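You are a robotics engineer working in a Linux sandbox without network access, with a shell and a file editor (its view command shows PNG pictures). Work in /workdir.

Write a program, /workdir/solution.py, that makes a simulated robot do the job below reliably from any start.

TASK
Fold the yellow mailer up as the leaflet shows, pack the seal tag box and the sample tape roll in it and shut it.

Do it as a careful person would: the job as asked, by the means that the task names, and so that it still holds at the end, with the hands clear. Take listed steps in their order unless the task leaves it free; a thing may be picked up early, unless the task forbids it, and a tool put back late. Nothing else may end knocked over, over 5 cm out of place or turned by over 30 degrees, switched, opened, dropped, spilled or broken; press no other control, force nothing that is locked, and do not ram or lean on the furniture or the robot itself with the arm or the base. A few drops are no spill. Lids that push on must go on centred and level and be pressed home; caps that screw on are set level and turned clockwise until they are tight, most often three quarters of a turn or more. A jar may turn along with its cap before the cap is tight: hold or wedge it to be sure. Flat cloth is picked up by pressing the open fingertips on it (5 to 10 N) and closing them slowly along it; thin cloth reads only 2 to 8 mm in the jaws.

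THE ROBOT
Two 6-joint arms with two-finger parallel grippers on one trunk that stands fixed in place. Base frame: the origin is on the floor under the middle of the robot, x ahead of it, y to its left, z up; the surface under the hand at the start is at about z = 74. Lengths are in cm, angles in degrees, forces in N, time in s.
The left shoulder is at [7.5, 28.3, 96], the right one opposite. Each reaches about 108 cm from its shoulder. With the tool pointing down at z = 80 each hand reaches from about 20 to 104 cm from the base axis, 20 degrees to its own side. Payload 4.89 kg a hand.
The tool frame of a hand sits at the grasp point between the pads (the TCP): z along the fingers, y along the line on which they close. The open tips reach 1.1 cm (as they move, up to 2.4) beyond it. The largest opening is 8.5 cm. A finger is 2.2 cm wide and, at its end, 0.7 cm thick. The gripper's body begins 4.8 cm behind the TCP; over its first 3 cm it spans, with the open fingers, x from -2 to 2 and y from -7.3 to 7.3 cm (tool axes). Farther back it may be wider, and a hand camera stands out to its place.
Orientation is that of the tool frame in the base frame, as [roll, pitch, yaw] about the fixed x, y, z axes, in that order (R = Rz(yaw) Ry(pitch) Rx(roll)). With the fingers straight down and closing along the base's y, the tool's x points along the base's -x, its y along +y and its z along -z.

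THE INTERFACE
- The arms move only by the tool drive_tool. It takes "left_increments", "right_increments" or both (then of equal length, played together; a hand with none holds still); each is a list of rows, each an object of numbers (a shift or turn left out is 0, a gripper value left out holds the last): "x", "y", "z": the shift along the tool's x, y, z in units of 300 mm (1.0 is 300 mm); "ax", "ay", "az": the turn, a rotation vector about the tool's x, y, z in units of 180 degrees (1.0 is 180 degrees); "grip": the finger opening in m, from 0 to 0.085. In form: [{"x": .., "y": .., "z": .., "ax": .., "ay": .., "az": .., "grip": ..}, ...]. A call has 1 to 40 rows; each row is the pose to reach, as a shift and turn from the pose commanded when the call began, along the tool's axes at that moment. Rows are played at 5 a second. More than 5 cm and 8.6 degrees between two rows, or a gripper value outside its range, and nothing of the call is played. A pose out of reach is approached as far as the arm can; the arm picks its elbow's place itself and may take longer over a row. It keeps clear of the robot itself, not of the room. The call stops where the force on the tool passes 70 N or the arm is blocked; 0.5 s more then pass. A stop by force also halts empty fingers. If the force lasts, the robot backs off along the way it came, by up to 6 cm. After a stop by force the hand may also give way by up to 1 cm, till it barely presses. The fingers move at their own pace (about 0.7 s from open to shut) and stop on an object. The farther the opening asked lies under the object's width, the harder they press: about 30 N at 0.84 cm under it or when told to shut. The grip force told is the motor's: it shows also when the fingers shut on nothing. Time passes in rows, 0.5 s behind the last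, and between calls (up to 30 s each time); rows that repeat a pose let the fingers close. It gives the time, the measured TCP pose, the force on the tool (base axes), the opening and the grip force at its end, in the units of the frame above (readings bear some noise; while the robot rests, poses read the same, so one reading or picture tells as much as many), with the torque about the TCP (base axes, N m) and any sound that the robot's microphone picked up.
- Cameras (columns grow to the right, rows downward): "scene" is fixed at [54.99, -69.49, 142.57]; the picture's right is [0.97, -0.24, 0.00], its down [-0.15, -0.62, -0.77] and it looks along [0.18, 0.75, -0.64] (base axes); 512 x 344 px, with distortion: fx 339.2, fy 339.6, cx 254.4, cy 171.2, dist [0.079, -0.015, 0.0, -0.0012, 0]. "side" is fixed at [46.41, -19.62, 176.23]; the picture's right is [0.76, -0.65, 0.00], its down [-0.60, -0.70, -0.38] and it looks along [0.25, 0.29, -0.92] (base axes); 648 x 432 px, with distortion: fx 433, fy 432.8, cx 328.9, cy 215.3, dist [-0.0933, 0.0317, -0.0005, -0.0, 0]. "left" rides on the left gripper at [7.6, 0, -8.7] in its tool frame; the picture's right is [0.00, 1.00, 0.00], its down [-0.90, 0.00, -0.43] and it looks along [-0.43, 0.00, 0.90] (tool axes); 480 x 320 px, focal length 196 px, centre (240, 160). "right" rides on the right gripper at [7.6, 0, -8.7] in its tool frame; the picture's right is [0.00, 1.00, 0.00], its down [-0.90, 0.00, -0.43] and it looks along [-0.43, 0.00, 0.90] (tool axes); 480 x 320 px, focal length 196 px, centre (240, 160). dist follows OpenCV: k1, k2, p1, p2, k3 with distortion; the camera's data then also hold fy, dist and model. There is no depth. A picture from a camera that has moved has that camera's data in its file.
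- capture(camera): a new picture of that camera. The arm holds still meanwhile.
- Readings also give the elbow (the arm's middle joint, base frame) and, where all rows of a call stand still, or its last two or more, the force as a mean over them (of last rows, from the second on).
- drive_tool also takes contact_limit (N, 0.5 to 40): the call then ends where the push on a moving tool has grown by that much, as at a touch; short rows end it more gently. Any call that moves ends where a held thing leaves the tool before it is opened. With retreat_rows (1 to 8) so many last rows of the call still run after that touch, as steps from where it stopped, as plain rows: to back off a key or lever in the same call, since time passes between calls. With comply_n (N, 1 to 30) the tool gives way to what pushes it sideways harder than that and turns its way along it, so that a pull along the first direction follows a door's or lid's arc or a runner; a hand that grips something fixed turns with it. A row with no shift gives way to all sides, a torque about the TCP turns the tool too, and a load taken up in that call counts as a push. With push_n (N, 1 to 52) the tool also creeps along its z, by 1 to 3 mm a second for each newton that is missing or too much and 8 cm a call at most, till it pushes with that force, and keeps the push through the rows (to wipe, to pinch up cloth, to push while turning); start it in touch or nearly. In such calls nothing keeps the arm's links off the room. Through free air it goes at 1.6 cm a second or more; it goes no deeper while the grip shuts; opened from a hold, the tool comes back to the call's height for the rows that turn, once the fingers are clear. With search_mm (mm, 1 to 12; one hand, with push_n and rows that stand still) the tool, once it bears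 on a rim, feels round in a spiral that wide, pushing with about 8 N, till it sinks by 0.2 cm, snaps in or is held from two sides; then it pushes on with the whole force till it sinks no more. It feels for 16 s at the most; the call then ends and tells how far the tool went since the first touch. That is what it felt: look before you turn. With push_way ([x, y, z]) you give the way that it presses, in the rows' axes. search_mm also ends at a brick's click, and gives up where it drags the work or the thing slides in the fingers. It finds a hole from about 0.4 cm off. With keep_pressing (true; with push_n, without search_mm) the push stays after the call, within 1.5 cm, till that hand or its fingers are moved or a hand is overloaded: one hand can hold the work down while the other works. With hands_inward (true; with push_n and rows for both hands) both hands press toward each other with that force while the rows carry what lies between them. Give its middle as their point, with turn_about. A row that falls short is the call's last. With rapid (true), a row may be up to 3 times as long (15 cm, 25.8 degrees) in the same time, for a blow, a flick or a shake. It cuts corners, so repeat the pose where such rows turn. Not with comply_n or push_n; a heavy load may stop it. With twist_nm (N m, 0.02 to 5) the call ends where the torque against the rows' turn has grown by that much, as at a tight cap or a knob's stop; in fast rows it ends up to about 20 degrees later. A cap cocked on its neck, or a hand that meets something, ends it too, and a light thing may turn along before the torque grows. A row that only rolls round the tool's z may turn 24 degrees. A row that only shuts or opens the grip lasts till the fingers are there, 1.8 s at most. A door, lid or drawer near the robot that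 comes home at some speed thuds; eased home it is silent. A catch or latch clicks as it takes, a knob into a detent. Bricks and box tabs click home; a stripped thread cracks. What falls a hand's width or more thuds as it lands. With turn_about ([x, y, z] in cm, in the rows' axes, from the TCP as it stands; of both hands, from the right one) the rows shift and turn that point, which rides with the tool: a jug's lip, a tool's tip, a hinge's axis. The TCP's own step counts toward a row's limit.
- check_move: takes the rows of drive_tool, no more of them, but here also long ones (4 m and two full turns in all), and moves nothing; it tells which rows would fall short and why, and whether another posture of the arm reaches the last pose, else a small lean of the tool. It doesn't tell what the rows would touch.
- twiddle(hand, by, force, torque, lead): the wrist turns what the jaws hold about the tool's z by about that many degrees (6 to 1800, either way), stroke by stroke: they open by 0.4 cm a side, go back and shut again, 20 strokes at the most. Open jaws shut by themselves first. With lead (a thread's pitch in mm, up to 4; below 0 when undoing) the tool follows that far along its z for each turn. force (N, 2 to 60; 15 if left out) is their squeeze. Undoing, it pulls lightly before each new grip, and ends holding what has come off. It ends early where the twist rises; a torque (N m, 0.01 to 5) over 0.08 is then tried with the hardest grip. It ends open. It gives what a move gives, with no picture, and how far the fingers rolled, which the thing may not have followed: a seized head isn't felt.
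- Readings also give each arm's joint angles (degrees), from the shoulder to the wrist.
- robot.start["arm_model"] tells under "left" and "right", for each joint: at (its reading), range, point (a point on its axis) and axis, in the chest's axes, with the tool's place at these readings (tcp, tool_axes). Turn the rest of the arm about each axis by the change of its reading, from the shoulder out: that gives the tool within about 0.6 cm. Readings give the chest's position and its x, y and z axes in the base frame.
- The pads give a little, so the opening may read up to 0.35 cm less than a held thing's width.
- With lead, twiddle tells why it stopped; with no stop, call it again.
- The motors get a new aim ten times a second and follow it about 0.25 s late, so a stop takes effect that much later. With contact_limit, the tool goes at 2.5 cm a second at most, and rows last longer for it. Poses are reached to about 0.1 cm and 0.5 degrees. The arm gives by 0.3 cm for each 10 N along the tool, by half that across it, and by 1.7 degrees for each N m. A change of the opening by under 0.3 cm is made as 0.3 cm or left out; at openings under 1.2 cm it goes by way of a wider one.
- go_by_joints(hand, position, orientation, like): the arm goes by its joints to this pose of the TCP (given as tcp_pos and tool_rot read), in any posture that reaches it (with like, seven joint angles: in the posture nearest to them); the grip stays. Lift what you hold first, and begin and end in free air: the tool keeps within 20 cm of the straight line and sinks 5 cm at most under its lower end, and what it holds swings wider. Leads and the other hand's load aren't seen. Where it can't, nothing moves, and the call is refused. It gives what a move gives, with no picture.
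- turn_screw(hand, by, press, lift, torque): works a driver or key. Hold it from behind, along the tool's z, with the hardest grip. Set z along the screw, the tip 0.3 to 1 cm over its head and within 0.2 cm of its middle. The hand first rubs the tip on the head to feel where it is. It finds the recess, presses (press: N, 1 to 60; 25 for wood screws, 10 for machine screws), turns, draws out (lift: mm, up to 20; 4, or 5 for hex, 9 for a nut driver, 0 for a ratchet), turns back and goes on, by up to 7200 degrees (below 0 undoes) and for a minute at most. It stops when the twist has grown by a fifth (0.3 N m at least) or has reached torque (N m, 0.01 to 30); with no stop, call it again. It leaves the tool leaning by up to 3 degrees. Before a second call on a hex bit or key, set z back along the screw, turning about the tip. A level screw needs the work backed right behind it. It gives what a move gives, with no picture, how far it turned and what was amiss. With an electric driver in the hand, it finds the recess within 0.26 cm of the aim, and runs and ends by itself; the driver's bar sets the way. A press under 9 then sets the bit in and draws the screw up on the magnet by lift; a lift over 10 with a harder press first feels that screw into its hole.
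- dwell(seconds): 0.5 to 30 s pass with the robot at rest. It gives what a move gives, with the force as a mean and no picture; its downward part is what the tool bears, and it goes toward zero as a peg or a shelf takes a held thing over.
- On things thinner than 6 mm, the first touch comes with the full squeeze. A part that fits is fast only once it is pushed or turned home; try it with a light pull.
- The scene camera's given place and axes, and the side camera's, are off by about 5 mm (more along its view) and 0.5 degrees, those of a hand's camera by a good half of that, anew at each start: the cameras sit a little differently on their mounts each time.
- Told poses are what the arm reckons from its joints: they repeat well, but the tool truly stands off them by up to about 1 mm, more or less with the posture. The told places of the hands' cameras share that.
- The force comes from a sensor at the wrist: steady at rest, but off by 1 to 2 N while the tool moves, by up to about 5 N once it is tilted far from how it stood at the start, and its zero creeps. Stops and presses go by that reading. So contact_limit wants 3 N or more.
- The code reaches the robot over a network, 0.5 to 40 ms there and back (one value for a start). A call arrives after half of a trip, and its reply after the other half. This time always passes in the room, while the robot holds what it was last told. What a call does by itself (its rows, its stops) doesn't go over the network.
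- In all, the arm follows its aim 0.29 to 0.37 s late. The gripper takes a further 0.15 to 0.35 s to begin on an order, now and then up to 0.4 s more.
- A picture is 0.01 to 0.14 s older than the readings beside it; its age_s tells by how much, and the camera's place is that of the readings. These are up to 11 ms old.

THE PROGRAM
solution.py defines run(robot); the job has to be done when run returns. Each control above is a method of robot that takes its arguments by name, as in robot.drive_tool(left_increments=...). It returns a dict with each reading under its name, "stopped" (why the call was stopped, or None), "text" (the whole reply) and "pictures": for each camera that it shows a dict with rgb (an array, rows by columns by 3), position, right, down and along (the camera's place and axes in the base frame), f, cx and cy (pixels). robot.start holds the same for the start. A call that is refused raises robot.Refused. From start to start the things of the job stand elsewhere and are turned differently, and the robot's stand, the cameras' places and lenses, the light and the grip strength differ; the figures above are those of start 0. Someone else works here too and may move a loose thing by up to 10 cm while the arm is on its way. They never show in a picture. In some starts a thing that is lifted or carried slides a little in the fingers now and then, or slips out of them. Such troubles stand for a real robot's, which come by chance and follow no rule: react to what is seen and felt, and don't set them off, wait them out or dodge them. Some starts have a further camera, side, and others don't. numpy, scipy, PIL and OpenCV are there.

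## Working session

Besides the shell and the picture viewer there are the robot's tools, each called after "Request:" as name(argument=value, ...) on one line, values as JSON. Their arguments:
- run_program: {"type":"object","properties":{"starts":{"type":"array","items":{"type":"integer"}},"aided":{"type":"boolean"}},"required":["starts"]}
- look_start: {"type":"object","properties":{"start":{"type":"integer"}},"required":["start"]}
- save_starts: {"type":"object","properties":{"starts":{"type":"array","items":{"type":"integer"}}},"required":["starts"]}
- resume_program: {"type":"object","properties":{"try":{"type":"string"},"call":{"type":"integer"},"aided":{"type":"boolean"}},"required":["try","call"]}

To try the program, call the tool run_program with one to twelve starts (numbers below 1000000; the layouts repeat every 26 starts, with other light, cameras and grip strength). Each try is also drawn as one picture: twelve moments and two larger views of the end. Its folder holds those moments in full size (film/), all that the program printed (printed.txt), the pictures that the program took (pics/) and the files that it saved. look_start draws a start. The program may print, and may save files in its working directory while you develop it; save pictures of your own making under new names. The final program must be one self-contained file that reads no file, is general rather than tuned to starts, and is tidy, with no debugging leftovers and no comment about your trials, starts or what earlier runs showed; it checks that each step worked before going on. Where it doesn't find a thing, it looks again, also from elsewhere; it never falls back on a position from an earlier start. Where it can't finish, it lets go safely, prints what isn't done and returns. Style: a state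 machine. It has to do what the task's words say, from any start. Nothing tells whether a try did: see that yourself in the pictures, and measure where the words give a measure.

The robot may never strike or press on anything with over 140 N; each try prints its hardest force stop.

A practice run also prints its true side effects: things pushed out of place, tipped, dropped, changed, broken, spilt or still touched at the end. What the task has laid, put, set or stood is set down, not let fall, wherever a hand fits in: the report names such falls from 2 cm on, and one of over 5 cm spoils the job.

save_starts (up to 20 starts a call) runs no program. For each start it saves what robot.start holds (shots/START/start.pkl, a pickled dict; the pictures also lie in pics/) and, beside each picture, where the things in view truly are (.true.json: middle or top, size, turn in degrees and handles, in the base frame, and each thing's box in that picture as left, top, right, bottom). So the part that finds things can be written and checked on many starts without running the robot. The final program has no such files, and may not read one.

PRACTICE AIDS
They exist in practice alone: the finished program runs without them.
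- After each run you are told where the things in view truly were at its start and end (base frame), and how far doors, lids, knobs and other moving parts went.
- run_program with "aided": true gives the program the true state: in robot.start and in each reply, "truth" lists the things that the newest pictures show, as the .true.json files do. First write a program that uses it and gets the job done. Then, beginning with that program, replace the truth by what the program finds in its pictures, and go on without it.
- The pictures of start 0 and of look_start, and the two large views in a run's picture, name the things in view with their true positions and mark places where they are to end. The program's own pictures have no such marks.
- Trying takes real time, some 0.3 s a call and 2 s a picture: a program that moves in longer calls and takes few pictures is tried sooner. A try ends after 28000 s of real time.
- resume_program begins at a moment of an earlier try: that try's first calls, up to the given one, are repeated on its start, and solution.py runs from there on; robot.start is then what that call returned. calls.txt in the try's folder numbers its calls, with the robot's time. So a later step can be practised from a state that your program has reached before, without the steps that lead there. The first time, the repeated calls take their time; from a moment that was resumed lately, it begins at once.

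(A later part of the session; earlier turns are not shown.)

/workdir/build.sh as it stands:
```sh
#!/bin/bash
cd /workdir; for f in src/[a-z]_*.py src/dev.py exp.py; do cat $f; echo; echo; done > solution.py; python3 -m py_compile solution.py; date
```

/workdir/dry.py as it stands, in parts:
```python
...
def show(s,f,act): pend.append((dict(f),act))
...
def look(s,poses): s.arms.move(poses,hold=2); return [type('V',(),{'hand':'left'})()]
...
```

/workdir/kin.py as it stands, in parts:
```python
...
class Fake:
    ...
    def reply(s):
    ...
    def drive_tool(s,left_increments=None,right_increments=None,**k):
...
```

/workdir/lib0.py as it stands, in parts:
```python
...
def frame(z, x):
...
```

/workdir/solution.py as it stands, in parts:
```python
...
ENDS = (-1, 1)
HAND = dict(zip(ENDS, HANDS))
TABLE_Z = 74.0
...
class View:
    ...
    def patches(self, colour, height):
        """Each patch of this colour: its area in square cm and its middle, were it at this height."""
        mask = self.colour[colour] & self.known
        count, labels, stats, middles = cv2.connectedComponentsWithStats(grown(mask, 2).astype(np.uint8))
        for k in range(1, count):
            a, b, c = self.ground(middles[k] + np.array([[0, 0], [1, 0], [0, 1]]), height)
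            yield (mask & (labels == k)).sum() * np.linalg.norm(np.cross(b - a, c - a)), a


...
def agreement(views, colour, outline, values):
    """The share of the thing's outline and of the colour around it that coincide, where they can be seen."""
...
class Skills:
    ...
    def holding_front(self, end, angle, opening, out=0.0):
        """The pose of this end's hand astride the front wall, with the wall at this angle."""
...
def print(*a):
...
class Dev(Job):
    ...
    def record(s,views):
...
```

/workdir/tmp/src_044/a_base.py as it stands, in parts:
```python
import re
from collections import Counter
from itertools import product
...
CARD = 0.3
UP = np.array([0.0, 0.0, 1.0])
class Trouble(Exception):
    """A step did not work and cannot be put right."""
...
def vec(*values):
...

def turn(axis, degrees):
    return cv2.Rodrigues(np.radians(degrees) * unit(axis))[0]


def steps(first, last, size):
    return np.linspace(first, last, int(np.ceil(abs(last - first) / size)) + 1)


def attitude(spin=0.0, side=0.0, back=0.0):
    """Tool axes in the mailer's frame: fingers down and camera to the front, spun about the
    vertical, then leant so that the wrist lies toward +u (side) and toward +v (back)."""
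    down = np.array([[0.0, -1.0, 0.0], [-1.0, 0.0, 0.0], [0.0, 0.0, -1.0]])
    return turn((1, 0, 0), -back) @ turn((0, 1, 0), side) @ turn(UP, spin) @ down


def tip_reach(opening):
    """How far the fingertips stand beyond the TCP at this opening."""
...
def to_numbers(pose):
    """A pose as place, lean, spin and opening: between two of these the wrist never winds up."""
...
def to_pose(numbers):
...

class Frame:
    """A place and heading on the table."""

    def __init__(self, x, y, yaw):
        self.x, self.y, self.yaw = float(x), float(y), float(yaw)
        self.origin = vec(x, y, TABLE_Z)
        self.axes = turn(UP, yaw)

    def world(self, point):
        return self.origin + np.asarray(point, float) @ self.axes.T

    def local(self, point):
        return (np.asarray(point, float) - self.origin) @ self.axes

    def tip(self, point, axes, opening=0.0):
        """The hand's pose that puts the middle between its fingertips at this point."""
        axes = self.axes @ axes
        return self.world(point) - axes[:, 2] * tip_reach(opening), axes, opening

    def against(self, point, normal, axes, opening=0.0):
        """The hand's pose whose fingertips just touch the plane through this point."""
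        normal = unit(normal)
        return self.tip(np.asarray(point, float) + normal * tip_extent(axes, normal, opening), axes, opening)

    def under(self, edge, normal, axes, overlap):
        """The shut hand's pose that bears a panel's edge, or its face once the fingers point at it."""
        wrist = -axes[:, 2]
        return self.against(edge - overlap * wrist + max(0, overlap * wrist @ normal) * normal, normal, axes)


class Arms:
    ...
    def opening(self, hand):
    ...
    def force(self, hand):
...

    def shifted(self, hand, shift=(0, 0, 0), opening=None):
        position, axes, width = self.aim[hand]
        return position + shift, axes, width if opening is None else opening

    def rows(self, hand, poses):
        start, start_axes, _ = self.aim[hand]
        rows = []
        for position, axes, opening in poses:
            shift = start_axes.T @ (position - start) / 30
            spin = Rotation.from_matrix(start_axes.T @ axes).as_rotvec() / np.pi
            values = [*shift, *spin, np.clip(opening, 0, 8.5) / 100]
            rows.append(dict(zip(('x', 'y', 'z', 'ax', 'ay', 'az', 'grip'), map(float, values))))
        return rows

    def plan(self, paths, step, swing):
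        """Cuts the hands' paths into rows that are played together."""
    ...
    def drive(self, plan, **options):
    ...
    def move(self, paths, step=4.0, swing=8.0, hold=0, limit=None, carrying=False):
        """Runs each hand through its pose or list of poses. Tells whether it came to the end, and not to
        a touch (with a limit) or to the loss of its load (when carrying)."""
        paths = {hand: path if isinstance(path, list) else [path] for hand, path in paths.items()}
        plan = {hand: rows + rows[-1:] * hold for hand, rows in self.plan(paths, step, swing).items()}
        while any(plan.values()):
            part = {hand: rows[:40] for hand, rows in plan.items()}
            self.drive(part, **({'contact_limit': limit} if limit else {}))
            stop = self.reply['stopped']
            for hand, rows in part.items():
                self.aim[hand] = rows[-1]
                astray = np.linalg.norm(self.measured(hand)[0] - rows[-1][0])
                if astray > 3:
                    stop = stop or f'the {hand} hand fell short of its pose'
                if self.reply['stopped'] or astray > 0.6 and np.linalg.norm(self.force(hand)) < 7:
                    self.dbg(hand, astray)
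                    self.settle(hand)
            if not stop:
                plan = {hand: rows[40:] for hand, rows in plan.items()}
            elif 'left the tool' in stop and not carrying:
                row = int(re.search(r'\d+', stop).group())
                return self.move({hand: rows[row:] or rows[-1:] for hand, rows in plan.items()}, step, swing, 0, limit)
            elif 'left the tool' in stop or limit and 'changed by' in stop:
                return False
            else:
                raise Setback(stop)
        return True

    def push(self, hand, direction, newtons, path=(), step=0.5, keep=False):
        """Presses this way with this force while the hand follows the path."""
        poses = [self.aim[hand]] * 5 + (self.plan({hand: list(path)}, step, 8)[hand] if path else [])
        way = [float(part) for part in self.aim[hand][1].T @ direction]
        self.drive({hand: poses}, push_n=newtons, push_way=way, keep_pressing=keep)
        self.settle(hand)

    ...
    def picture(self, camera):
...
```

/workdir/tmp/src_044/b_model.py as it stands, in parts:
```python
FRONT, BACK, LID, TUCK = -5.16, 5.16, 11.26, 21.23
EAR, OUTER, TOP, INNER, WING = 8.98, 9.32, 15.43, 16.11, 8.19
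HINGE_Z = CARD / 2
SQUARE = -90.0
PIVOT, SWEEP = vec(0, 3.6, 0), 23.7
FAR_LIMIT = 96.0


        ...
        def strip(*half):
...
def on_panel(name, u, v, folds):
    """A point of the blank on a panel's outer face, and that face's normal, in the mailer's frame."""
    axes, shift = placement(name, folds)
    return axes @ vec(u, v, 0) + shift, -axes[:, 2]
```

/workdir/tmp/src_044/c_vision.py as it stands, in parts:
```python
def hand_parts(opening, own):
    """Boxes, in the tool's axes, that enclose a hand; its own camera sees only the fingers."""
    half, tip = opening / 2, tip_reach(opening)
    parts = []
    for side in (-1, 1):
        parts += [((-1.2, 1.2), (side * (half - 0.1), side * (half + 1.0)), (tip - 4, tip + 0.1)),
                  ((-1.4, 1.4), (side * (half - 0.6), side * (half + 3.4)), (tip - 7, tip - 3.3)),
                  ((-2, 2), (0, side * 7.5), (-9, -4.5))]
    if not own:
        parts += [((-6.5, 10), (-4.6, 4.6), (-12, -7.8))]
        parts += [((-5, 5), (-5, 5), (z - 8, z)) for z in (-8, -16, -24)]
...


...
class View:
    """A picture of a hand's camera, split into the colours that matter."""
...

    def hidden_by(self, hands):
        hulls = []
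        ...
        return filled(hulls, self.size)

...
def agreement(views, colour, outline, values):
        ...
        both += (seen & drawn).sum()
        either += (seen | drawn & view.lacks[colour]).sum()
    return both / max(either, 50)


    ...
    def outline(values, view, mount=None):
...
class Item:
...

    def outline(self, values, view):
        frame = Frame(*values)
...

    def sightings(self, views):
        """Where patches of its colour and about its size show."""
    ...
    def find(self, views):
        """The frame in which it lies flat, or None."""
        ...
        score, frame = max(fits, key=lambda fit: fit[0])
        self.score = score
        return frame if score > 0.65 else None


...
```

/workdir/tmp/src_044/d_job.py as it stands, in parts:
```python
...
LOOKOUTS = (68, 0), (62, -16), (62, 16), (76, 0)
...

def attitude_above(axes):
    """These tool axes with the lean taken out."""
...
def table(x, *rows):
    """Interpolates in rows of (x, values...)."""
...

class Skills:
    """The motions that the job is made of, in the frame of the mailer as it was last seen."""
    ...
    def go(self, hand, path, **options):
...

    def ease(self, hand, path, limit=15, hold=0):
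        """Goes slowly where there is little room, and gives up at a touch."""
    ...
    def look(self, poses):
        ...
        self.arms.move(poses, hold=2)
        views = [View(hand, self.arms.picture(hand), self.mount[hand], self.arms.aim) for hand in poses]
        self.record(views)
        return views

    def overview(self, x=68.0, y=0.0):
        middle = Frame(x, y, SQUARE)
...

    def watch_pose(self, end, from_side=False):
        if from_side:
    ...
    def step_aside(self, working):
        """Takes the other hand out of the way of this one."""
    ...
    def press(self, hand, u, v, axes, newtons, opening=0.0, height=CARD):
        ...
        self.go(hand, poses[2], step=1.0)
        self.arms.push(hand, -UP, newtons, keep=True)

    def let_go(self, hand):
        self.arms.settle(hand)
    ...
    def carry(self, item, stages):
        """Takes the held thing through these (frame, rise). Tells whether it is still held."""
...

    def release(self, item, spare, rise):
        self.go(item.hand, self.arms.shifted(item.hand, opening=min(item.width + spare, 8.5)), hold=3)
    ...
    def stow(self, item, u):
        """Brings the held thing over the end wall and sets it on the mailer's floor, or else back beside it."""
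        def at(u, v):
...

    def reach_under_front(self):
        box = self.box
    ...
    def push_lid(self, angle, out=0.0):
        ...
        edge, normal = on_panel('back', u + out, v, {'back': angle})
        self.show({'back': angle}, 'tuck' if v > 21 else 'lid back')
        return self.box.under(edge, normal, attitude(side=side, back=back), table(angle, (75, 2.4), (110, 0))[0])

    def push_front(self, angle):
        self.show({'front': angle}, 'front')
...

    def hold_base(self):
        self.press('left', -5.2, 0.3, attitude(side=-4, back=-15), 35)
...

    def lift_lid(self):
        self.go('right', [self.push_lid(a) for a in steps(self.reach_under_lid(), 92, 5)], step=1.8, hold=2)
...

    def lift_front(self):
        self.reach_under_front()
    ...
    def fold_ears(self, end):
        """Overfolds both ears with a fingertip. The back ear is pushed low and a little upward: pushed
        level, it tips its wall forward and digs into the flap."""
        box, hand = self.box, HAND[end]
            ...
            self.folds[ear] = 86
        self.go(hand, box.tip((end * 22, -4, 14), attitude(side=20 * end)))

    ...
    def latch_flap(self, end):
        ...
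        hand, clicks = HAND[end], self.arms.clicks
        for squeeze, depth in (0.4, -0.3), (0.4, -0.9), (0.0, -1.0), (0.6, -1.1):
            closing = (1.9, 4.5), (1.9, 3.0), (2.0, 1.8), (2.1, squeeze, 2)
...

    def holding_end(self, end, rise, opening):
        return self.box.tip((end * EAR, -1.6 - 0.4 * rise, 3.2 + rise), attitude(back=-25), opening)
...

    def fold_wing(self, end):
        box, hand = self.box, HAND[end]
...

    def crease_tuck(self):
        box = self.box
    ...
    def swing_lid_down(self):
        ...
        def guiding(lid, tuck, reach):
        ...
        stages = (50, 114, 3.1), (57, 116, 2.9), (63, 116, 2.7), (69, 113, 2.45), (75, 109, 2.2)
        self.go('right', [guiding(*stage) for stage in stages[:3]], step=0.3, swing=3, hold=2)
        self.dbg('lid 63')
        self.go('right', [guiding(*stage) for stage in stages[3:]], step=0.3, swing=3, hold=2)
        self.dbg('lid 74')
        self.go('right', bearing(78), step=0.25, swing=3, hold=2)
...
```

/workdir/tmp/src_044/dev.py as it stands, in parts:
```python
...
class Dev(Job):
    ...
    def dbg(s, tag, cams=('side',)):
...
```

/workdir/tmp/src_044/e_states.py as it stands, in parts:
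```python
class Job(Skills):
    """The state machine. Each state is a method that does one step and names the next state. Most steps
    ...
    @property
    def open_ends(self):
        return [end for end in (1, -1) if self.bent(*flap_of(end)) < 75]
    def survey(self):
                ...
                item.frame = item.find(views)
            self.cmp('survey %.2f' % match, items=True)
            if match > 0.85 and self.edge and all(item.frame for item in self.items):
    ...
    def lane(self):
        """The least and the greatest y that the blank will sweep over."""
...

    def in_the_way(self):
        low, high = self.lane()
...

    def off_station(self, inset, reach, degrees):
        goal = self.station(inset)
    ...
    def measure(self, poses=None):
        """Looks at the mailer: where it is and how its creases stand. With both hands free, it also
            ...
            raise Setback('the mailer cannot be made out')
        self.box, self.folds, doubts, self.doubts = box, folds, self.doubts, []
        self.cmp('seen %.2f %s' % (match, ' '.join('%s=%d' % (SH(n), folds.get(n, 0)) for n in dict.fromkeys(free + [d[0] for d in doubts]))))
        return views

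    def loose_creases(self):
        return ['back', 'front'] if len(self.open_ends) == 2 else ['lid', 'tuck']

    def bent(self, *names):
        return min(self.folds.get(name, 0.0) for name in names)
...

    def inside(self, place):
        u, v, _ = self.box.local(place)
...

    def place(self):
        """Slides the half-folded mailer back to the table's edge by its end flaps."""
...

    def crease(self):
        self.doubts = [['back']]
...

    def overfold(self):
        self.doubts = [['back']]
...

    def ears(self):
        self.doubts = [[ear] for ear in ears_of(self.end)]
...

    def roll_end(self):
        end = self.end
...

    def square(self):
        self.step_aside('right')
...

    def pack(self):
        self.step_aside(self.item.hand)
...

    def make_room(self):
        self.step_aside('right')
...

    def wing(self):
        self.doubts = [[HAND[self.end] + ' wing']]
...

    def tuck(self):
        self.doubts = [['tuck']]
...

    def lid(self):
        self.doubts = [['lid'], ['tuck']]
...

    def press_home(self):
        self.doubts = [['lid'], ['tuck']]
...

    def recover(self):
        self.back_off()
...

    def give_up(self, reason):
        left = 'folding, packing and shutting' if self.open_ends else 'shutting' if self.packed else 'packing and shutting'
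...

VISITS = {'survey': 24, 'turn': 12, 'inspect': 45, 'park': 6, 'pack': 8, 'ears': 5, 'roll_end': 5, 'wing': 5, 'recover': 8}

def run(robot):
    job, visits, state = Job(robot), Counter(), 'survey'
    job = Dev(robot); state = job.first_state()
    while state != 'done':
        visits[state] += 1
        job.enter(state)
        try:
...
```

```bash
cd /workdir; python3 - <<'E'
p='src/d_job.py'; s=open(p).read()
s=s.replace('''    def reach_under_front(self):''','''    def pull_clear(self, item):
        """Drags a thing away from the mailer's end under a fingertip."""
        u, v, _ = self.box.local(item.frame.origin)
        end = np.sign(u)
        axes = attitude(spin=0, side=20 * end)
        self.go(item.hand, [self.box.tip((u + 3 * end, v, 16), axes), self.box.tip((u, v, 8), axes)])
        self.go(item.hand, self.box.against((u, v, 0.9), UP, axes), step=1.0, limit=5)
        self.dbg('touch %.1f' % self.box.local(self.arms.aim[item.hand][0])[2], ())
        height = self.box.local(self.arms.aim[item.hand][0] + tip_reach(0) * self.arms.aim[item.hand][1][:, 2])[2]
        stages = (0, height - 0.3), (6, min(height - 0.3, 1.8)), (10, min(height - 0.3, 1.8)), (10, 12)
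        self.go(item.hand, [self.box.tip((u + end * out, v, z), axes) for out, z in stages], step=0.8)

    def reach_under_front(self):''')
s=s.replace("(0.4, -0.3), (0.4, -0.9), (0.0, -1.0), (0.6, -1.1)","(0.4, -0.6), (0.4, -1.0), (0.0, -1.0), (0.6, -1.1)")
open(p,'w').write(s)
p='src/e_states.py'; s=open(p).read()
i=s.index('    def inside(self'); j=s.index('    def place(self')
s=s[:i]+'''    def within(self, place, length, width):
        u, v, _ = self.box.local(place)
        return abs(u) < length and abs(v) < width

    def packing_step(self, views):
        """Names what is next to do for the first thing that does not yet lie in its place."""
        for self.item in self.items:
            item = self.item
            item.frame = item.find(views)
            glimpses = [place for _, place in item.sightings(views) if self.within(place, 28, 14)]
            if item.frame is None and any(self.within(place, OUTER, BACK) for place in glimpses):
                continue
            for x, y in LOOKOUTS:
                item.frame = item.frame or item.find(self.overview(x, y))
            if item.frame is None and glimpses:
                item.frame = Frame(*glimpses[0][:2], SQUARE)
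                return 'free_item'
            if item.frame is None:
                raise Trouble(f'the {item.name} cannot be found')
            self.dbg('%s %.2f %s' % (item.name, item.score, self.box.local(item.frame.origin)[:2]), ())
            if not self.within(item.frame.origin, OUTER, BACK):
                return 'free_item' if self.within(item.frame.origin, 17, 11) else 'pack'
            if item is self.roll and self.box.local(item.frame.origin)[0] < 3.8:
                return 'make_room'
        self.packed = True
        self.end = 1
        return 'wing'

'''+s[j:]
s=s.replace('''    def make_room(self):''','''    def free_item(self):
        self.step_aside(self.item.hand)
        self.pull_clear(self.item)
        return 'inspect'

    def make_room(self):''')
s=s.replace("'pack': 8,","'pack': 12, 'free_item': 6,")
open(p,'w').write(s)
E
python3 mkres.py 044_start17 19 > exp.py; cat >> exp.py <<'E'

DROPS={'sample tape roll':[13.2,10.6],'seal tag box':[-13.0,-10.3]}
def _stow(s,item,u):
    if not DROPS[item.name]: return Job.stow(s,item,u)
    d=DROPS[item.name].pop(0); at=lambda u,v:Frame(*s.box.world((u,v,0))[:2],s.box.yaw); b=at(19*np.sign(d),-1)
    s.carry(item,[(item.frame,1.0),(b,1.0),(b,8.2),(at(d,-1),8.2)]); s.release(item,1.5,12); s.dbg('packed',('side','scene',item.hand))
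Dev.stow=_stow
Dev.wing=lambda s:'done'
E
./build.sh
```

```text
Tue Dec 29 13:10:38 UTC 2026call 198
```

Request:
resume_program(try="044_start17", call=198, aided=true)

```text
start 17: the program ran to its end; ended at 619 s after 135 calls; force stops 0; side effects: none; picture: runs/045_start17/film.png
truly, at the start (base frame, cm): yellow mailer middle [73.3, 2.7, 74.1], turned -93.0 degrees; seal tag box middle [83.5, 32.9, 74.8], turned -37.0 degrees; yellow mailer inside top [73.7, 2.7, 74.3], turned -93.0 degrees; sample tape roll middle [74.7, -29.5, 74.9], turned -14.0 degrees; yellow mailer right front ear middle [64.7, -8.2, 74.1], turned to -0.0 degrees (shut 90.0, open 0.0); yellow mailer right inner wall middle [72.4, -16.4, 74.1], turned to -0.0 degrees (shut 90.0, open 0.0); yellow mailer right wall top middle [72.6, -13.1, 74.1], turned to -0.0 degrees (shut 90.0, open 0.0); yellow mailer right outer wall middle [72.7, -9.7, 74.1], turned to -0.0 degrees (shut 90.0, open 0.0); yellow mailer left inner wall middle [74.2, 21.7, 74.1], turned to -0.0 degrees (shut 90.0, open 0.0); yellow mailer front wall middle [65.1, 3.1, 74.1], turned to 0.0 degrees (shut 90.0, open 0.0); yellow mailer left front ear middle [65.8, 14.3, 74.1], turned to -0.0 degrees (shut 90.0, open 0.0); yellow mailer left wall top middle [74.0, 18.4, 74.1], turned to -0.0 degrees (shut 90.0, open 0.0); yellow mailer left outer wall middle [73.9, 15.1, 74.1], turned to -0.0 degrees (shut 90.0, open 0.0); yellow mailer right back ear middle [80.8, -8.9, 74.1], turned to 0.0 degrees (shut 90.0, open 0.0); yellow mailer left back ear middle [81.9, 13.5, 74.1], turned to 0.0 degrees (shut 90.0, open 0.0); yellow mailer back wall middle [81.5, 2.3, 74.1], turned to -0.0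 degrees (shut 90.0, open 0.0)
truly, at the end (base frame, cm): yellow mailer middle [66.6, -0.2, 74.1], turned -90.0 degrees; seal tag box middle [66.9, 1.8, 75.1], turned 0.0 degrees; yellow mailer inside top [67.0, -0.2, 74.3], turned -90.0 degrees; sample tape roll middle [66.9, -5.1, 75.2], turned 15.0 degrees; yellow mailer tuck flap middle [71.7, -0.2, 92.9], turned to 1.0 degrees (shut 90.0, open 0.0); yellow mailer right lid wing middle [71.8, -10.6, 85.3], turned to 0.0 degrees (shut 90.0, open 0.0); yellow mailer left lid wing middle [71.8, 10.2, 85.2], turned to 0.2 degrees (shut 90.0, open 0.0); yellow mailer lid middle [71.8, -0.2, 85.2], turned to 1.0 degrees (shut 90.0, open 0.0); yellow mailer right wall top middle [66.6, -9.2, 80.3], turned to 88.9 degrees (shut 90.0, open 0.0); yellow mailer left wall top middle [66.6, 8.9, 80.2], turned to 91.4 degrees (shut 90.0, open 0.0); yellow mailer right outer wall middle [66.6, -9.5, 77.2], turned to 89.5 degrees (shut 90.0, open 0.0); yellow mailer right inner wall middle [66.6, -8.8, 77.3], turned to 90.4 degrees (shut 90.0, open 0.0); yellow mailer left outer wall middle [66.6, 9.2, 77.2], turned to 89.5 degrees (shut 90.0, open 0.0); yellow mailer left inner wall middle [66.6, 8.5, 77.3], turned to 88.0 degrees (shut 90.0, open 0.0); yellow mailer right front ear middle [63.7, -9.2, 77.1], turned to 89.4 degrees (shut 90.0, open 0.0); yellow mailer left front ear middle [63.7, 8.8, 77.1], turned to 89.4 degrees (shut 90.0, open 0.0)
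truly, parts that move: yellow mailer right front ear turns from 90 (shut) to 0 (open) degrees: -0 at the start, -0 to 150.2 on the way, 89.4 at the end; yellow mailer right inner wall turns from 90 (shut) to 0 (open) degrees: -0 at the start, -0 to 109.5 on the way, 90.4 at the end; yellow mailer right wall top turns from 90 (shut) to 0 (open) degrees: -0 at the start, -0 to 97.8 on the way, 88.9 at the end; yellow mailer right outer wall turns from 90 (shut) to 0 (open) degrees: -0 at the start, -0 to 90.4 on the way, 89.5 at the end; yellow mailer left inner wall turns from 90 (shut) to 0 (open) degrees: -0 at the start, -0 to 109.8 on the way, 88 at the end; yellow mailer front wall turns from 90 (shut) to 0 (open) degrees: 0 at the start, 0 to 101.7 on the way, 89.6 at the end; yellow mailer left front ear turns from 90 (shut) to 0 (open) degrees: -0 at the start, -0 to 158 on the way, 89.4 at the end; yellow mailer left wall top turns from 90 (shut) to 0 (open) degrees: -0 at the start, -0.3 to 98 on the way, 91.4 at the end
```

```bash
cd /workdir; ./lg 045_start17 200 | sed 's/d\[[^]]*\]//; s/ [a-z]*=[-0-9]*//g; s/ L\[.*//' | grep -v STOP | cut -c1-110
```

```text
*20 seen 0.96 (66.6 -0.1 -90.1)  -0.3 
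 sample tape roll 0.75 [33.61 8.24]
== pack
 grip 5.54 17.5
 packed  -0.3 str[12.3 -0.82 0.9 ] stb[-33.01 16.83 0.8 ]
*22 seen 0.96 (66.6 0.0 -90.1)  -0.2 
 sample tape roll 0.87 [12.33 -0.81]
== free_item
 touch 3.4
*23 seen 0.96 (66.6 -0.1 -90.1)  -0.2 
 sample tape roll 0.89 [22.43 -0.67]
== pack
 grip 5.62 18.7
 packed  -0.4 str[16.93 -1.21 0.9 ] stb[-33 16.81 0.8 ]
*25 seen 0.96 (66.6 -0.0 -90.1)  -0.2 
 sample tape roll 0.90 [17.06 -1.2 ]
== pack
 grip 5.62 18.0
 set down 0.17
*27 seen 0.96 (66.6 -0.0 -90.1)  -0.2 
 sample tape roll 0.75 [1.82 0.27]
== make_room
*28 seen 0.96 (66.6 -0.1 -90.1)  -0.2 
 sample tape roll 0.73 [4.91 0.37]
 seal tag box 0.88 [-33.25 16.9 ]
== pack
 grip 4.56 11.7
 # heard: thud
 packed  -0.2 str[4.58 0.27 1.2 ] stb[-13.12 -1.16 0.8 ]
*30 seen 0.96 (66.6 -0.1 -90.1)  -0.2 
 sample tape roll 0.74 [4.87 0.38]
 seal tag box 0.95 [-13.17 -1.09]
== free_item
 touch 4.1
*31 seen 0.96 (66.6 -0.1 -90.1)  -0.2 
 sample tape roll 0.75 [4.88 0.37]
 seal tag box 0.91 [-23.27 -1.04]
== pack
 grip 4.56 11.2
 packed  -0.0 str[4.67 0.27 1.2 ] stb[-14.43 -1.85 0.8 ]
*33 seen 0.96 (66.6 -0.2 -90.0)  -0.0 
 sample tape roll 0.74 [4.88 0.39]
 seal tag box 0.97 [-14.58 -1.84]
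== free_item
 touch 4.0
*34 seen 0.96 (66.6 -0.2 -90.0)  0.0 
 sample tape roll 0.74 [4.84 0.4 ]
 seal tag box 0.94 [-24.37 -1.85]
== pack
 grip 4.56 10.8
 set down 0.00
*36 seen 0.96 (66.7 -0.2 -90.0)  0.0 
 sample tape roll 0.74 [5.15 0.38]
 seal tag box 0.88 [-1.85 0.29]
== wing 1
The mailer is folded, packed and shut.
```

```bash
cd /workdir; : > exp.py; python3 - <<'E'
def edit(path, pairs):
    s=open(path).read()
    for a,b in pairs:
        assert s.count(a)==1,(path,a,s.count(a))
        s=s.replace(a,b)
    open(path,'w').write(s)
def doc(sig,text,indent=8):
    return (sig+'\n', sig+'\n'+' '*indent+'"""'+text+'"""\n')

edit('src/a_base.py',[
('import re\n','''"""Folds the yellow mailer, packs the seal tag box and the sample tape roll in it and shuts it.

The blank is slid to the table's edge, where a finger gets under its panels. One hand then holds it while the
other folds, in the leaflet's order: walls, ears, end flaps, wings, tuck and lid. Card springs back, so every
crease is overfolded. After each step the hands' cameras fit a hinged model of the mailer to its outline, and
the state machine (class Job) goes on, or back, by what they measure.

Lengths are in cm, angles in degrees and forces in N. In the mailer's frame u runs toward its right end,
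v from the front wall toward the lid and z up from the table. An `end` is -1 for left and 1 for right.
"""
import re
'''),
('''def turn(axis, degrees):
''','''def turn(axis, degrees):
    """The matrix of a turn about this axis."""
'''),
doc('def steps(first, last, size):','Even steps from first to last, none longer than size.',4),
('''def attitude(spin''','''def interpolate(x, *rows):
    """The values at x in rows of (x, values...)."""
    rows = np.array(rows, float)
    return [np.interp(x, rows[:, 0], column) for column in rows.T[1:]]


def attitude(spin'''),
('''class Frame:''','''def without_lean(axes):
    """These tool axes stood upright, with their spin kept."""
    numbers = to_numbers((np.zeros(3), axes, 0))
    numbers[3:6] = 0
    return to_pose(numbers)[1]


class Frame:'''),
doc("    def shifted(self, hand, shift=(0, 0, 0), opening=None):","The hand's commanded pose, shifted or with another opening."),
doc("    def rows(self, hand, poses):","These poses as rows for drive_tool."),
('''    def push(self, hand, direction, newtons, path=(), step=0.5, keep=False):
        """Presses this way with this force while the hand follows the path."""
        poses = [self.aim[hand]] * 5 + (self.plan({hand: list(path)}, step, 8)[hand] if path else [])
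        way = [float(part) for part in self.aim[hand][1].T @ direction]
        self.drive({hand: poses}, push_n=newtons, push_way=way, keep_pressing=keep)
''','''    def bear_down(self, hand, newtons):
        """Presses straight down with this force, and keeps it up till the hand is next moved."""
        way = [float(part) for part in self.aim[hand][1].T @ -UP]
        self.drive({hand: [self.aim[hand]] * 5}, push_n=newtons, push_way=way, keep_pressing=True)
'''),
('''                if self.reply['stopped'] or astray > 0.6 and np.linalg.norm(self.force(hand)) < 7:''','''                if self.reply['stopped'] or (astray > 0.6 and np.linalg.norm(self.force(hand)) < 7):'''),
('''            elif 'left the tool' in stop or limit and 'changed by' in stop:''','''            elif 'left the tool' in stop or (limit and 'changed by' in stop):'''),
])
edit('src/b_model.py',[
('''FRONT, BACK, LID, TUCK = -5.16, 5.16, 11.26, 21.23
EAR, OUTER, TOP, INNER, WING = 8.98, 9.32, 15.43, 16.11, 8.19
HINGE_Z = CARD / 2
SQUARE = -90.0
PIVOT, SWEEP = vec(0, 3.6, 0), 23.7
FAR_LIMIT = 96.0
''','''# ---------------------------------------------------------------------------------------- the mailer

FRONT, BACK, LID, TUCK = -5.16, 5.16, 11.26, 21.23                  # v of the creases across the blank
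EAR, OUTER, TOP, INNER, WING = 8.98, 9.32, 15.43, 16.11, 8.19       # u of the creases along it
HINGE_Z = CARD / 2
SQUARE = -90.0                          # the heading with the front wall toward the robot
PIVOT, SWEEP = vec(0, 3.6, 0), 23.7     # middle and radius of the least circle round the blank
FAR_LIMIT = 96.0                        # x of the far side of the work area
'''),
('''    return axes @ vec(u, v, 0) + shift, -axes[:, 2]
''','''    return axes @ vec(u, v, 0) + shift, -axes[:, 2]


def on_lid(lid, reach):
    """The point on the middle line of the lid, bent so far, at this distance from its crease."""
    return on_panel('lid', 0, LID + reach, {'back': 89, 'lid': lid})[0]


def on_tuck(lid, tuck, reach):
    """The like on the tuck."""
    return on_panel('tuck', 0, TUCK + reach, {'back': 89, 'lid': lid, 'tuck': tuck})[0]
'''),
])
edit('src/c_vision.py',[
('def hand_parts(opening, own):','''# ---------------------------------------------------------------------------------------- seeing

def hand_parts(opening, own):'''),
doc("    def hidden_by(self, hands):","The pixels that the hands may cover."),
doc("    def outline(self, values, view):","The polygons that it shows in this view at x, y and yaw."),
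("(seen | drawn & view.lacks[colour])","(seen | (drawn & view.lacks[colour]))"),
])
s=open('src/d_job.py').read()
s='''# ---------------------------------------------------------------------------------------- moving

WALL_INSET, FLAP_INSET, PACK_INSET = 6.5, 2.3, 8.0      # from the table's edge to the mailer's middle
LOOKOUTS = (68, 0), (62, -16), (62, 16), (76, 0)        # places to look over the table from
SQUEEZE = 0.55                                          # how far under a thing's width the jaws are set
FROM_FRONT = attitude(spin=90, side=25, back=-50)       # the right hand reaching in over the table's edge


'''+s[s.index('class Skills:'):]
s=s.replace('table(','interpolate(').replace('attitude_above','without_lean').replace("self.arms.push(hand, -UP, newtons, keep=True)","self.arms.bear_down(hand, newtons)").replace("attitude(spin=0, side=20 * end)","attitude(side=20 * end)")
open('src/d_job.py','w').write(s)
edit('src/d_job.py',[
doc("    def overview(self, x=68.0, y=0.0):","Pictures from high above this place."),
doc("    def watch_pose(self, end, from_side=False):","The pose from which this end's hand sees the mailer from close by."),
doc("    def let_go(self, hand):","Lifts a hand that has pinned the mailer."),
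doc("    def release(self, item, spare, rise):","Opens the jaws so much wider than the thing and draws the hand back."),
doc("    def reach_under_front(self):","Brings the right fingertip under the front wall where it overhangs the table."),
doc("    def push_front(self, angle):","The right hand's pose that bears the front wall at this angle."),
doc("    def hold_base(self):","Pins the mailer by its floor."),
doc("    def lift_lid(self):","Raises the back wall by the lid, so that it springs back to about half way."),
doc("    def lift_front(self):","Raises the front wall, so that it springs back to about half way."),
doc("    def holding_end(self, end, rise, opening):","The pose of this end's hand astride its finished end wall."),
doc("    def fold_wing(self, end):","Overfolds a wing of the upright lid with a fingertip."),
doc("    def crease_tuck(self):","Takes the tuck by its faces and bends it just so far that its spring will hold the lid shut."),
('''        self.go('right', [guiding(*stage) for stage in stages[:3]], step=0.3, swing=3, hold=2)
        self.dbg('lid 63')
        self.go('right', [guiding(*stage) for stage in stages[3:]], step=0.3, swing=3, hold=2)
''','''        self.go('right', [guiding(*stage) for stage in stages], step=0.3, swing=3, hold=2)
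'''),
('''        height = self.box.local(self.arms.aim[item.hand][0] + tip_reach(0) * self.arms.aim[item.hand][1][:, 2])[2]
        stages = (0, height - 0.3), (6, min(height - 0.3, 1.8)), (10, min(height - 0.3, 1.8)), (10, 12)
''','''        pressing = self.box.local(self.arms.aim[item.hand][0])[2] + tip_reach(0) * axes[2, 2] - 0.3
        stages = (0, pressing), (6, min(pressing, 1.8)), (10, min(pressing, 1.8)), (10, 12)
'''),
('''        """Overfolds both ears with a fingertip. The back ear is pushed low and a little upward: pushed
        level, it tips its wall forward and digs into the flap."""''','''        """Overfolds both ears with a fingertip. It pushes low and a little upward, which keeps the ear's
        tip out of the slot in the floor."""'''),
('''    def ease(self, hand, path, limit=15, hold=0):''','''    def ease(self, hand, path, limit=15, hold=0):'''),
])
edit('src/e_states.py',[
('class Job(Skills):','''# ---------------------------------------------------------------------------------------- the job

class Job(Skills):'''),
doc("    def open_ends(self):","The ends whose flaps are not yet rolled in, in the order of work."),
doc("    def in_the_way(self):","The things to pack that lie in that lane."),
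doc("    def off_station(self, inset, reach, degrees):","Whether the mailer is farther from that station, or more turned, than this."),
doc("    def loose_creases(self):","The creases that nothing holds at this stage."),
doc("    def bent(self, *names):","The least angle of these creases."),
doc("    def within(self, place, length, width):","Whether this place is so near the mailer's middle in u and in v."),
doc("    def crease(self):","Gives the back wall its first bend."),
doc("    def overfold(self):","Sets the back wall upright; that levers its ears backward."),
doc("    def ears(self):","Folds in the two ears of one end."),
doc("    def roll_end(self):","Rolls one end's flap over its ears and latches it in the floor."),
doc("    def square(self):","Brings the open box back to where it is packed."),
doc("    def pack(self):","Puts one thing in the box."),
doc("    def free_item(self):","Frees a thing that lies too close to the box to be gripped, or not flat."),
doc("    def make_room(self):","Moves the roll aside for the tag box."),
doc("    def wing(self):","Folds in one wing of the lid."),
doc("    def tuck(self):","Creases the lid's tuck."),
doc("    def lid(self):","Shuts the lid with its tuck inside."),
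doc("    def press_home(self):","Presses the shut lid flush."),
doc("    def recover(self):","Gets the hands clear after a setback."),
doc("    def give_up(self, reason):","Says what is left to do and lets go."),
('''        self.box, self.folds, doubts, self.doubts = box, folds, self.doubts, []
''','''        self.cmp_doubts = self.doubts
        self.box, self.folds, self.doubts = box, folds, []
'''),
("[d[0] for d in doubts]","[d[0] for d in self.cmp_doubts]"),
('''            if item.frame is None and any(self.within(place, OUTER, BACK) for place in glimpses):
                continue
''','''            for place in glimpses:
                if item.frame is None and self.within(place, OUTER, BACK):
                    item.frame = Frame(*place[:2], SQUARE)
'''),
('''VISITS = {'survey': 24, 'turn': 12, 'inspect': 45, 'park': 6, 'pack': 12, 'free_item': 6, 'ears': 5, 'roll_end': 5, 'wing': 5, 'recover': 8}
''','''VISITS = {'survey': 24, 'park': 6, 'turn': 12, 'inspect': 60, 'ears': 5, 'roll_end': 5,
          'pack': 12, 'free_item': 6, 'wing': 5, 'recover': 8}      # how often a state may be entered; others thrice
'''),
])
E
cat > final.sh <<'E'
#!/bin/bash
cd /workdir; python3 - <<'P'
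import glob,re
DEV=('self.dbg(','self.show(','self.cmp','self.record(','self.score =','job = Dev','job.enter')
parts=['\n'.join(l for l in open(f).read().rstrip('\n').split('\n') if not l.strip().startswith(DEV)) for f in sorted(glob.glob('src/[a-z]_*.py'))]
s='\n\n\n'.join(parts)+'\n'
s=s.replace("""        views = [View(hand, self.arms.picture(hand), self.mount[hand], self.arms.aim) for hand in poses]
        return views
""","""        return [View(hand, self.arms.picture(hand), self.mount[hand], self.arms.aim) for hand in poses]
""")
open('solution.py','w').write(s)
P
python3 -m py_compile solution.py; wc solution.py; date
E
chmod +x final.sh; ./build.sh; Q=1 python3 dry.py 0 | tail -1; ./final.sh; awk 'length>120{print FILENAME": "FNR": "length}' solution.py; python3 -m pyflakes solution.py 2>&1 | head
```

```text
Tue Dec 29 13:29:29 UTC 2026
0 53.2 t=562 turn turn calibrate crease walls overfold ears ears roll_end roll_end pack make_room pack wing wing tuck lid press_home
 1443  8436 70900 solution.py
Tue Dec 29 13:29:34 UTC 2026
solution.py: 460: 121
solution.py: 608: 121
solution.py: 660: 123
solution.py: 882: 126
solution.py: 917: 132
solution.py: 928: 121
solution.py: 987: 121
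solution.py: 1002: 130
solution.py: 1013: 125
solution.py: 1158: 124
solution.py: 1417: 123
python3.13: No module named pyflakes
```

```bash
cd /workdir; awk 'length>120' solution.py; python3 - <<'E'
import ast,re,collections
s=open('solution.py').read(); t=ast.parse(s)
w=collections.Counter(re.findall(r'\w+',s))
for n in ast.walk(t):
    if isinstance(n,(ast.FunctionDef,ast.ClassDef)) and w[n.name]<2: print('unused def',n.name)
    if isinstance(n,ast.FunctionDef):
        st={x.id for x in ast.walk(n) if isinstance(x,ast.Name) and isinstance(x.ctx,ast.Store)}|{a.arg for a in n.args.args}
        ld={x.id for x in ast.walk(n) if isinstance(x,ast.Name) and isinstance(x.ctx,ast.Load)}
        u=st-ld-{'_','self'}
        if u: print(n.name,'unused',u)
for n in t.body:
    if isinstance(n,ast.Assign):
        for x in ast.walk(n.targets[0]):
            if isinstance(x,ast.Name) and w[x.id]<2: print('unused const',x.id)
print([l for l in s.split('\n') if re.search(r'dbg|show\(|cmp|truth|open\(|Dev|\.score',l)])
E
```

```text
            change = np.linalg.solve(weighted @ slopes + np.eye(len(values)), weighted @ gaps + (start - values) / slack)
                fits.append((agreement([view], 'cool', self.outline, values), Frame(*values[:2], values[2] % 180 - 180)))
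                self.go(hand, [(out, axes, opening), (vec(*out[:2], TABLE_Z + 29), without_lean(axes), opening)], step=1.5)
        self.go(hand, [self.holding_front(end, angle, 2.6, out) for angle, out in ((rest, 5.5), (max(rest, 80), 11))], step=3)
            self.go(hand, [push(a, 0.3) for a in steps(155, 85, 15)] + [box.tip((end * 15, 0, 4), attitude(side=55 * end))], step=2)
        self.ease(hand, [box.tip((end * 20, v, z), axes) for v, z in ((-6.3, -1.2), (-5.2, -2.2), (-4, -2.2))], limit=10)
        self.go(HAND[end], [self.holding_end(end, 5, 2.6), self.box.tip((end * 24, -8, 16), attitude(back=-10))], step=3)
        self.go(hand, [push(a, 0.3) for a in steps(162, 85, 15)] + [box.tip((end * 15, -2, 12), attitude(side=55 * end))], step=2)
            return box.tip(axes @ vec(4, TUCK + 2.0 + out, HINGE_Z) + shift, attitude(spin=90, back=1 - lid - tuck), opening)
            views += self.look({HAND[end]: self.box.tip((u * end, v, z), attitude(spin * end, side * end)) for end in ENDS})
        left = 'folding, packing and shutting' if self.open_ends else 'shutting' if self.packed else 'packing and shutting'
patches unused {'stats'}
[]
```

```bash
cd /workdir; python3 - <<'E'
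import glob
pairs=[
("            change = np.linalg.solve(weighted @ slopes + np.eye(len(values)), weighted @ gaps + (start - values) / slack)",
 "            change = np.linalg.solve(weighted @ slopes + np.eye(len(values)),\n                                     weighted @ gaps + (start - values) / slack)"),
("                fits.append((agreement([view], 'cool', self.outline, values), Frame(*values[:2], values[2] % 180 - 180)))",
 "                fits.append((agreement([view], 'cool', self.outline, values),\n                             Frame(*values[:2], values[2] % 180 - 180)))"),
("                self.go(hand, [(out, axes, opening), (vec(*out[:2], TABLE_Z + 29), without_lean(axes), opening)], step=1.5)",
 "                high = vec(*out[:2], TABLE_Z + 29)\n                self.go(hand, [(out, axes, opening), (high, without_lean(axes), opening)], step=1.5)"),
("        self.go(hand, [self.holding_front(end, angle, 2.6, out) for angle, out in ((rest, 5.5), (max(rest, 80), 11))], step=3)",
 "        stages = (rest, 5.5), (max(rest, 80), 11)\n        self.go(hand, [self.holding_front(end, angle, 2.6, out) for angle, out in stages], step=3)"),
("            self.go(hand, [push(a, 0.3) for a in steps(155, 85, 15)] + [box.tip((end * 15, 0, 4), attitude(side=55 * end))], step=2)",
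 "            clear = box.tip((end * 15, 0, 4), attitude(side=55 * end))\n            self.go(hand, [push(a, 0.3) for a in steps(155, 85, 15)] + [clear], step=2)"),
("        self.ease(hand, [box.tip((end * 20, v, z), axes) for v, z in ((-6.3, -1.2), (-5.2, -2.2), (-4, -2.2))], limit=10)",
 "        way_under = (-6.3, -1.2), (-5.2, -2.2), (-4, -2.2)\n        self.ease(hand, [box.tip((end * 20, v, z), axes) for v, z in way_under], limit=10)"),
("        self.go(HAND[end], [self.holding_end(end, 5, 2.6), self.box.tip((end * 24, -8, 16), attitude(back=-10))], step=3)",
 "        clear = self.box.tip((end * 24, -8, 16), attitude(back=-10))\n        self.go(HAND[end], [self.holding_end(end, 5, 2.6), clear], step=3)"),
("        self.go(hand, [push(a, 0.3) for a in steps(162, 85, 15)] + [box.tip((end * 15, -2, 12), attitude(side=55 * end))], step=2)",
 "        clear = box.tip((end * 15, -2, 12), attitude(side=55 * end))\n        self.go(hand, [push(a, 0.3) for a in steps(162, 85, 15)] + [clear], step=2)"),
("            return box.tip(axes @ vec(4, TUCK + 2.0 + out, HINGE_Z) + shift, attitude(spin=90, back=1 - lid - tuck), opening)",
 "            return box.tip(axes @ vec(4, TUCK + 2.0 + out, HINGE_Z) + shift,\n                           attitude(spin=90, back=1 - lid - tuck), opening)"),
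("            views += self.look({HAND[end]: self.box.tip((u * end, v, z), attitude(spin * end, side * end)) for end in ENDS})",
 "            views += self.look({HAND[end]: self.box.tip((u * end, v, z), attitude(spin * end, side * end))\n                                for end in ENDS})"),
("""        left = 'folding, packing and shutting' if self.open_ends else 'shutting' if self.packed else 'packing and shutting'
        print(f'Not done: {left} the mailer, as {reason}.')""",
 """        to_do = ['folding'] * bool(self.open_ends) + ['packing'] * (not self.packed) + ['shutting']
        print(f'Not done: {", ".join(to_do)} the mailer, as {reason}.')"""),
("count, labels, stats, middles =","count, labels, _, middles ="),
]
for a,b in pairs:
    n=0
    for f in glob.glob('src/[a-z]_*.py'):
        s=open(f).read(); n+=s.count(a); open(f,'w').write(s.replace(a,b))
    assert n==1,a
E
./build.sh; Q=1 python3 dry.py 0 | tail -1; AJAR=1 Q=1 python3 dry.py 4 inspect; ./final.sh; cp solution.py tmp/final_046.py; sed -n '/^class Job/,$p' solution.py | sed -n '95,175p'
```

```text
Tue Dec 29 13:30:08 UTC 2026
0 53.2 t=562 turn turn calibrate crease walls overfold ears ears roll_end roll_end pack make_room pack wing wing tuck lid press_home
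4 63.2 t=55 lid_again press_home
 1453  8451 71157 solution.py
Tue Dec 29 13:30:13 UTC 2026
            if match < 0.85:
                wide = self.overview(x, y)
                guess = search_mailer(wide, self.folds)[0] or self.box
                fit = read_mailer(wide, guess, self.folds, free, [[name] for name in free] + self.doubts)
                if fit[2] > match:
                    views, (box, folds, match) = wide, fit
        if match < 0.75:
            raise Setback('the mailer cannot be made out')
        self.box, self.folds, self.doubts = box, folds, []
        return views

    def loose_creases(self):
        """The creases that nothing holds at this stage."""
        return ['back', 'front'] if len(self.open_ends) == 2 else ['lid', 'tuck']

    def bent(self, *names):
        """The least angle of these creases."""
        return min(self.folds.get(name, 0.0) for name in names)

    def inspect(self):
        """Names the first step of the leaflet that is still to do."""
        views = self.measure()
        if len(self.open_ends) == 2:
            if self.bent('back') < 10:
                return 'survey'
            if self.bent('back', 'front') < 32:
                return 'place' if self.off_station(WALL_INSET, 1.0, 3.5) else 'walls'
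            if self.off_station(WALL_INSET, 6, 12):
                return 'place'
            if self.bent('back') < 66:
                return 'overfold'
        for self.end in self.open_ends[::-1]:
            if self.bent(*ears_of(self.end)) < 55:
                return 'ears'
        if self.open_ends:
            self.end = self.open_ends[0]
            return 'roll_end'
        if self.bent('lid') > 82:
            return 'done'
        if self.bent('lid') > 25:
            return 'press_home' if self.bent('lid') > 66 else 'lid_again'
        if self.off_station(PACK_INSET, 1.5, 5):
            return 'square'
        if not self.packed:
            return self.packing_step(views)
        for self.end in (1, -1):
            if self.bent(HAND[self.end] + ' wing') < 55:
                return 'wing'
        return 'tuck' if self.bent('tuck') < 40 else 'lid'

    def within(self, place, length, width):
        """Whether this place is so near the mailer's middle in u and in v."""
        u, v, _ = self.box.local(place)
        return abs(u) < length and abs(v) < width

    def packing_step(self, views):
        """Names what is next to do for the first thing that does not yet lie in its place."""
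        for self.item in self.items:
            item = self.item
            item.frame = item.find(views)
            glimpses = [place for _, place in item.sightings(views) if self.within(place, 28, 14)]
            for place in glimpses:
                if item.frame is None and self.within(place, OUTER, BACK):
                    item.frame = Frame(*place[:2], SQUARE)
            for x, y in LOOKOUTS:
                item.frame = item.frame or item.find(self.overview(x, y))
            if item.frame is None and glimpses:
                item.frame = Frame(*glimpses[0][:2], SQUARE)
                return 'free_item'
            if item.frame is None:
                raise Trouble(f'the {item.name} cannot be found')
            if not self.within(item.frame.origin, OUTER, BACK):
                return 'free_item' if self.within(item.frame.origin, 17, 11) else 'pack'
            if item is self.roll and self.box.local(item.frame.origin)[0] < 3.8:
                return 'make_room'
        self.packed = True
        self.end = 1
        return 'wing'

    def place(self):
        """Slides the half-folded mailer back to the table's edge by its end flaps."""
```

```bash
cd /workdir; cp -r src tmp/src_046; head -12 solution.py | cut -c1-100; grep -c dbg solution.py
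```

```text
"""Folds the yellow mailer, packs the seal tag box and the sample tape roll in it and shuts it.

The blank is slid to the table's edge, where a finger gets under its panels. One hand then holds it 
other folds, in the leaflet's order: walls, ears, end flaps, wings, tuck and lid. Card springs back,
crease is overfolded. After each step the hands' cameras fit a hinged model of the mailer to its out
the state machine (class Job) goes on, or back, by what they measure.

Lengths are in cm, angles in degrees and forces in N. In the mailer's frame u runs toward its right 
v from the front wall toward the lid and z up from the table. An `end` is -1 for left and 1 for righ
"""
import re
from collections import Counter
0
```

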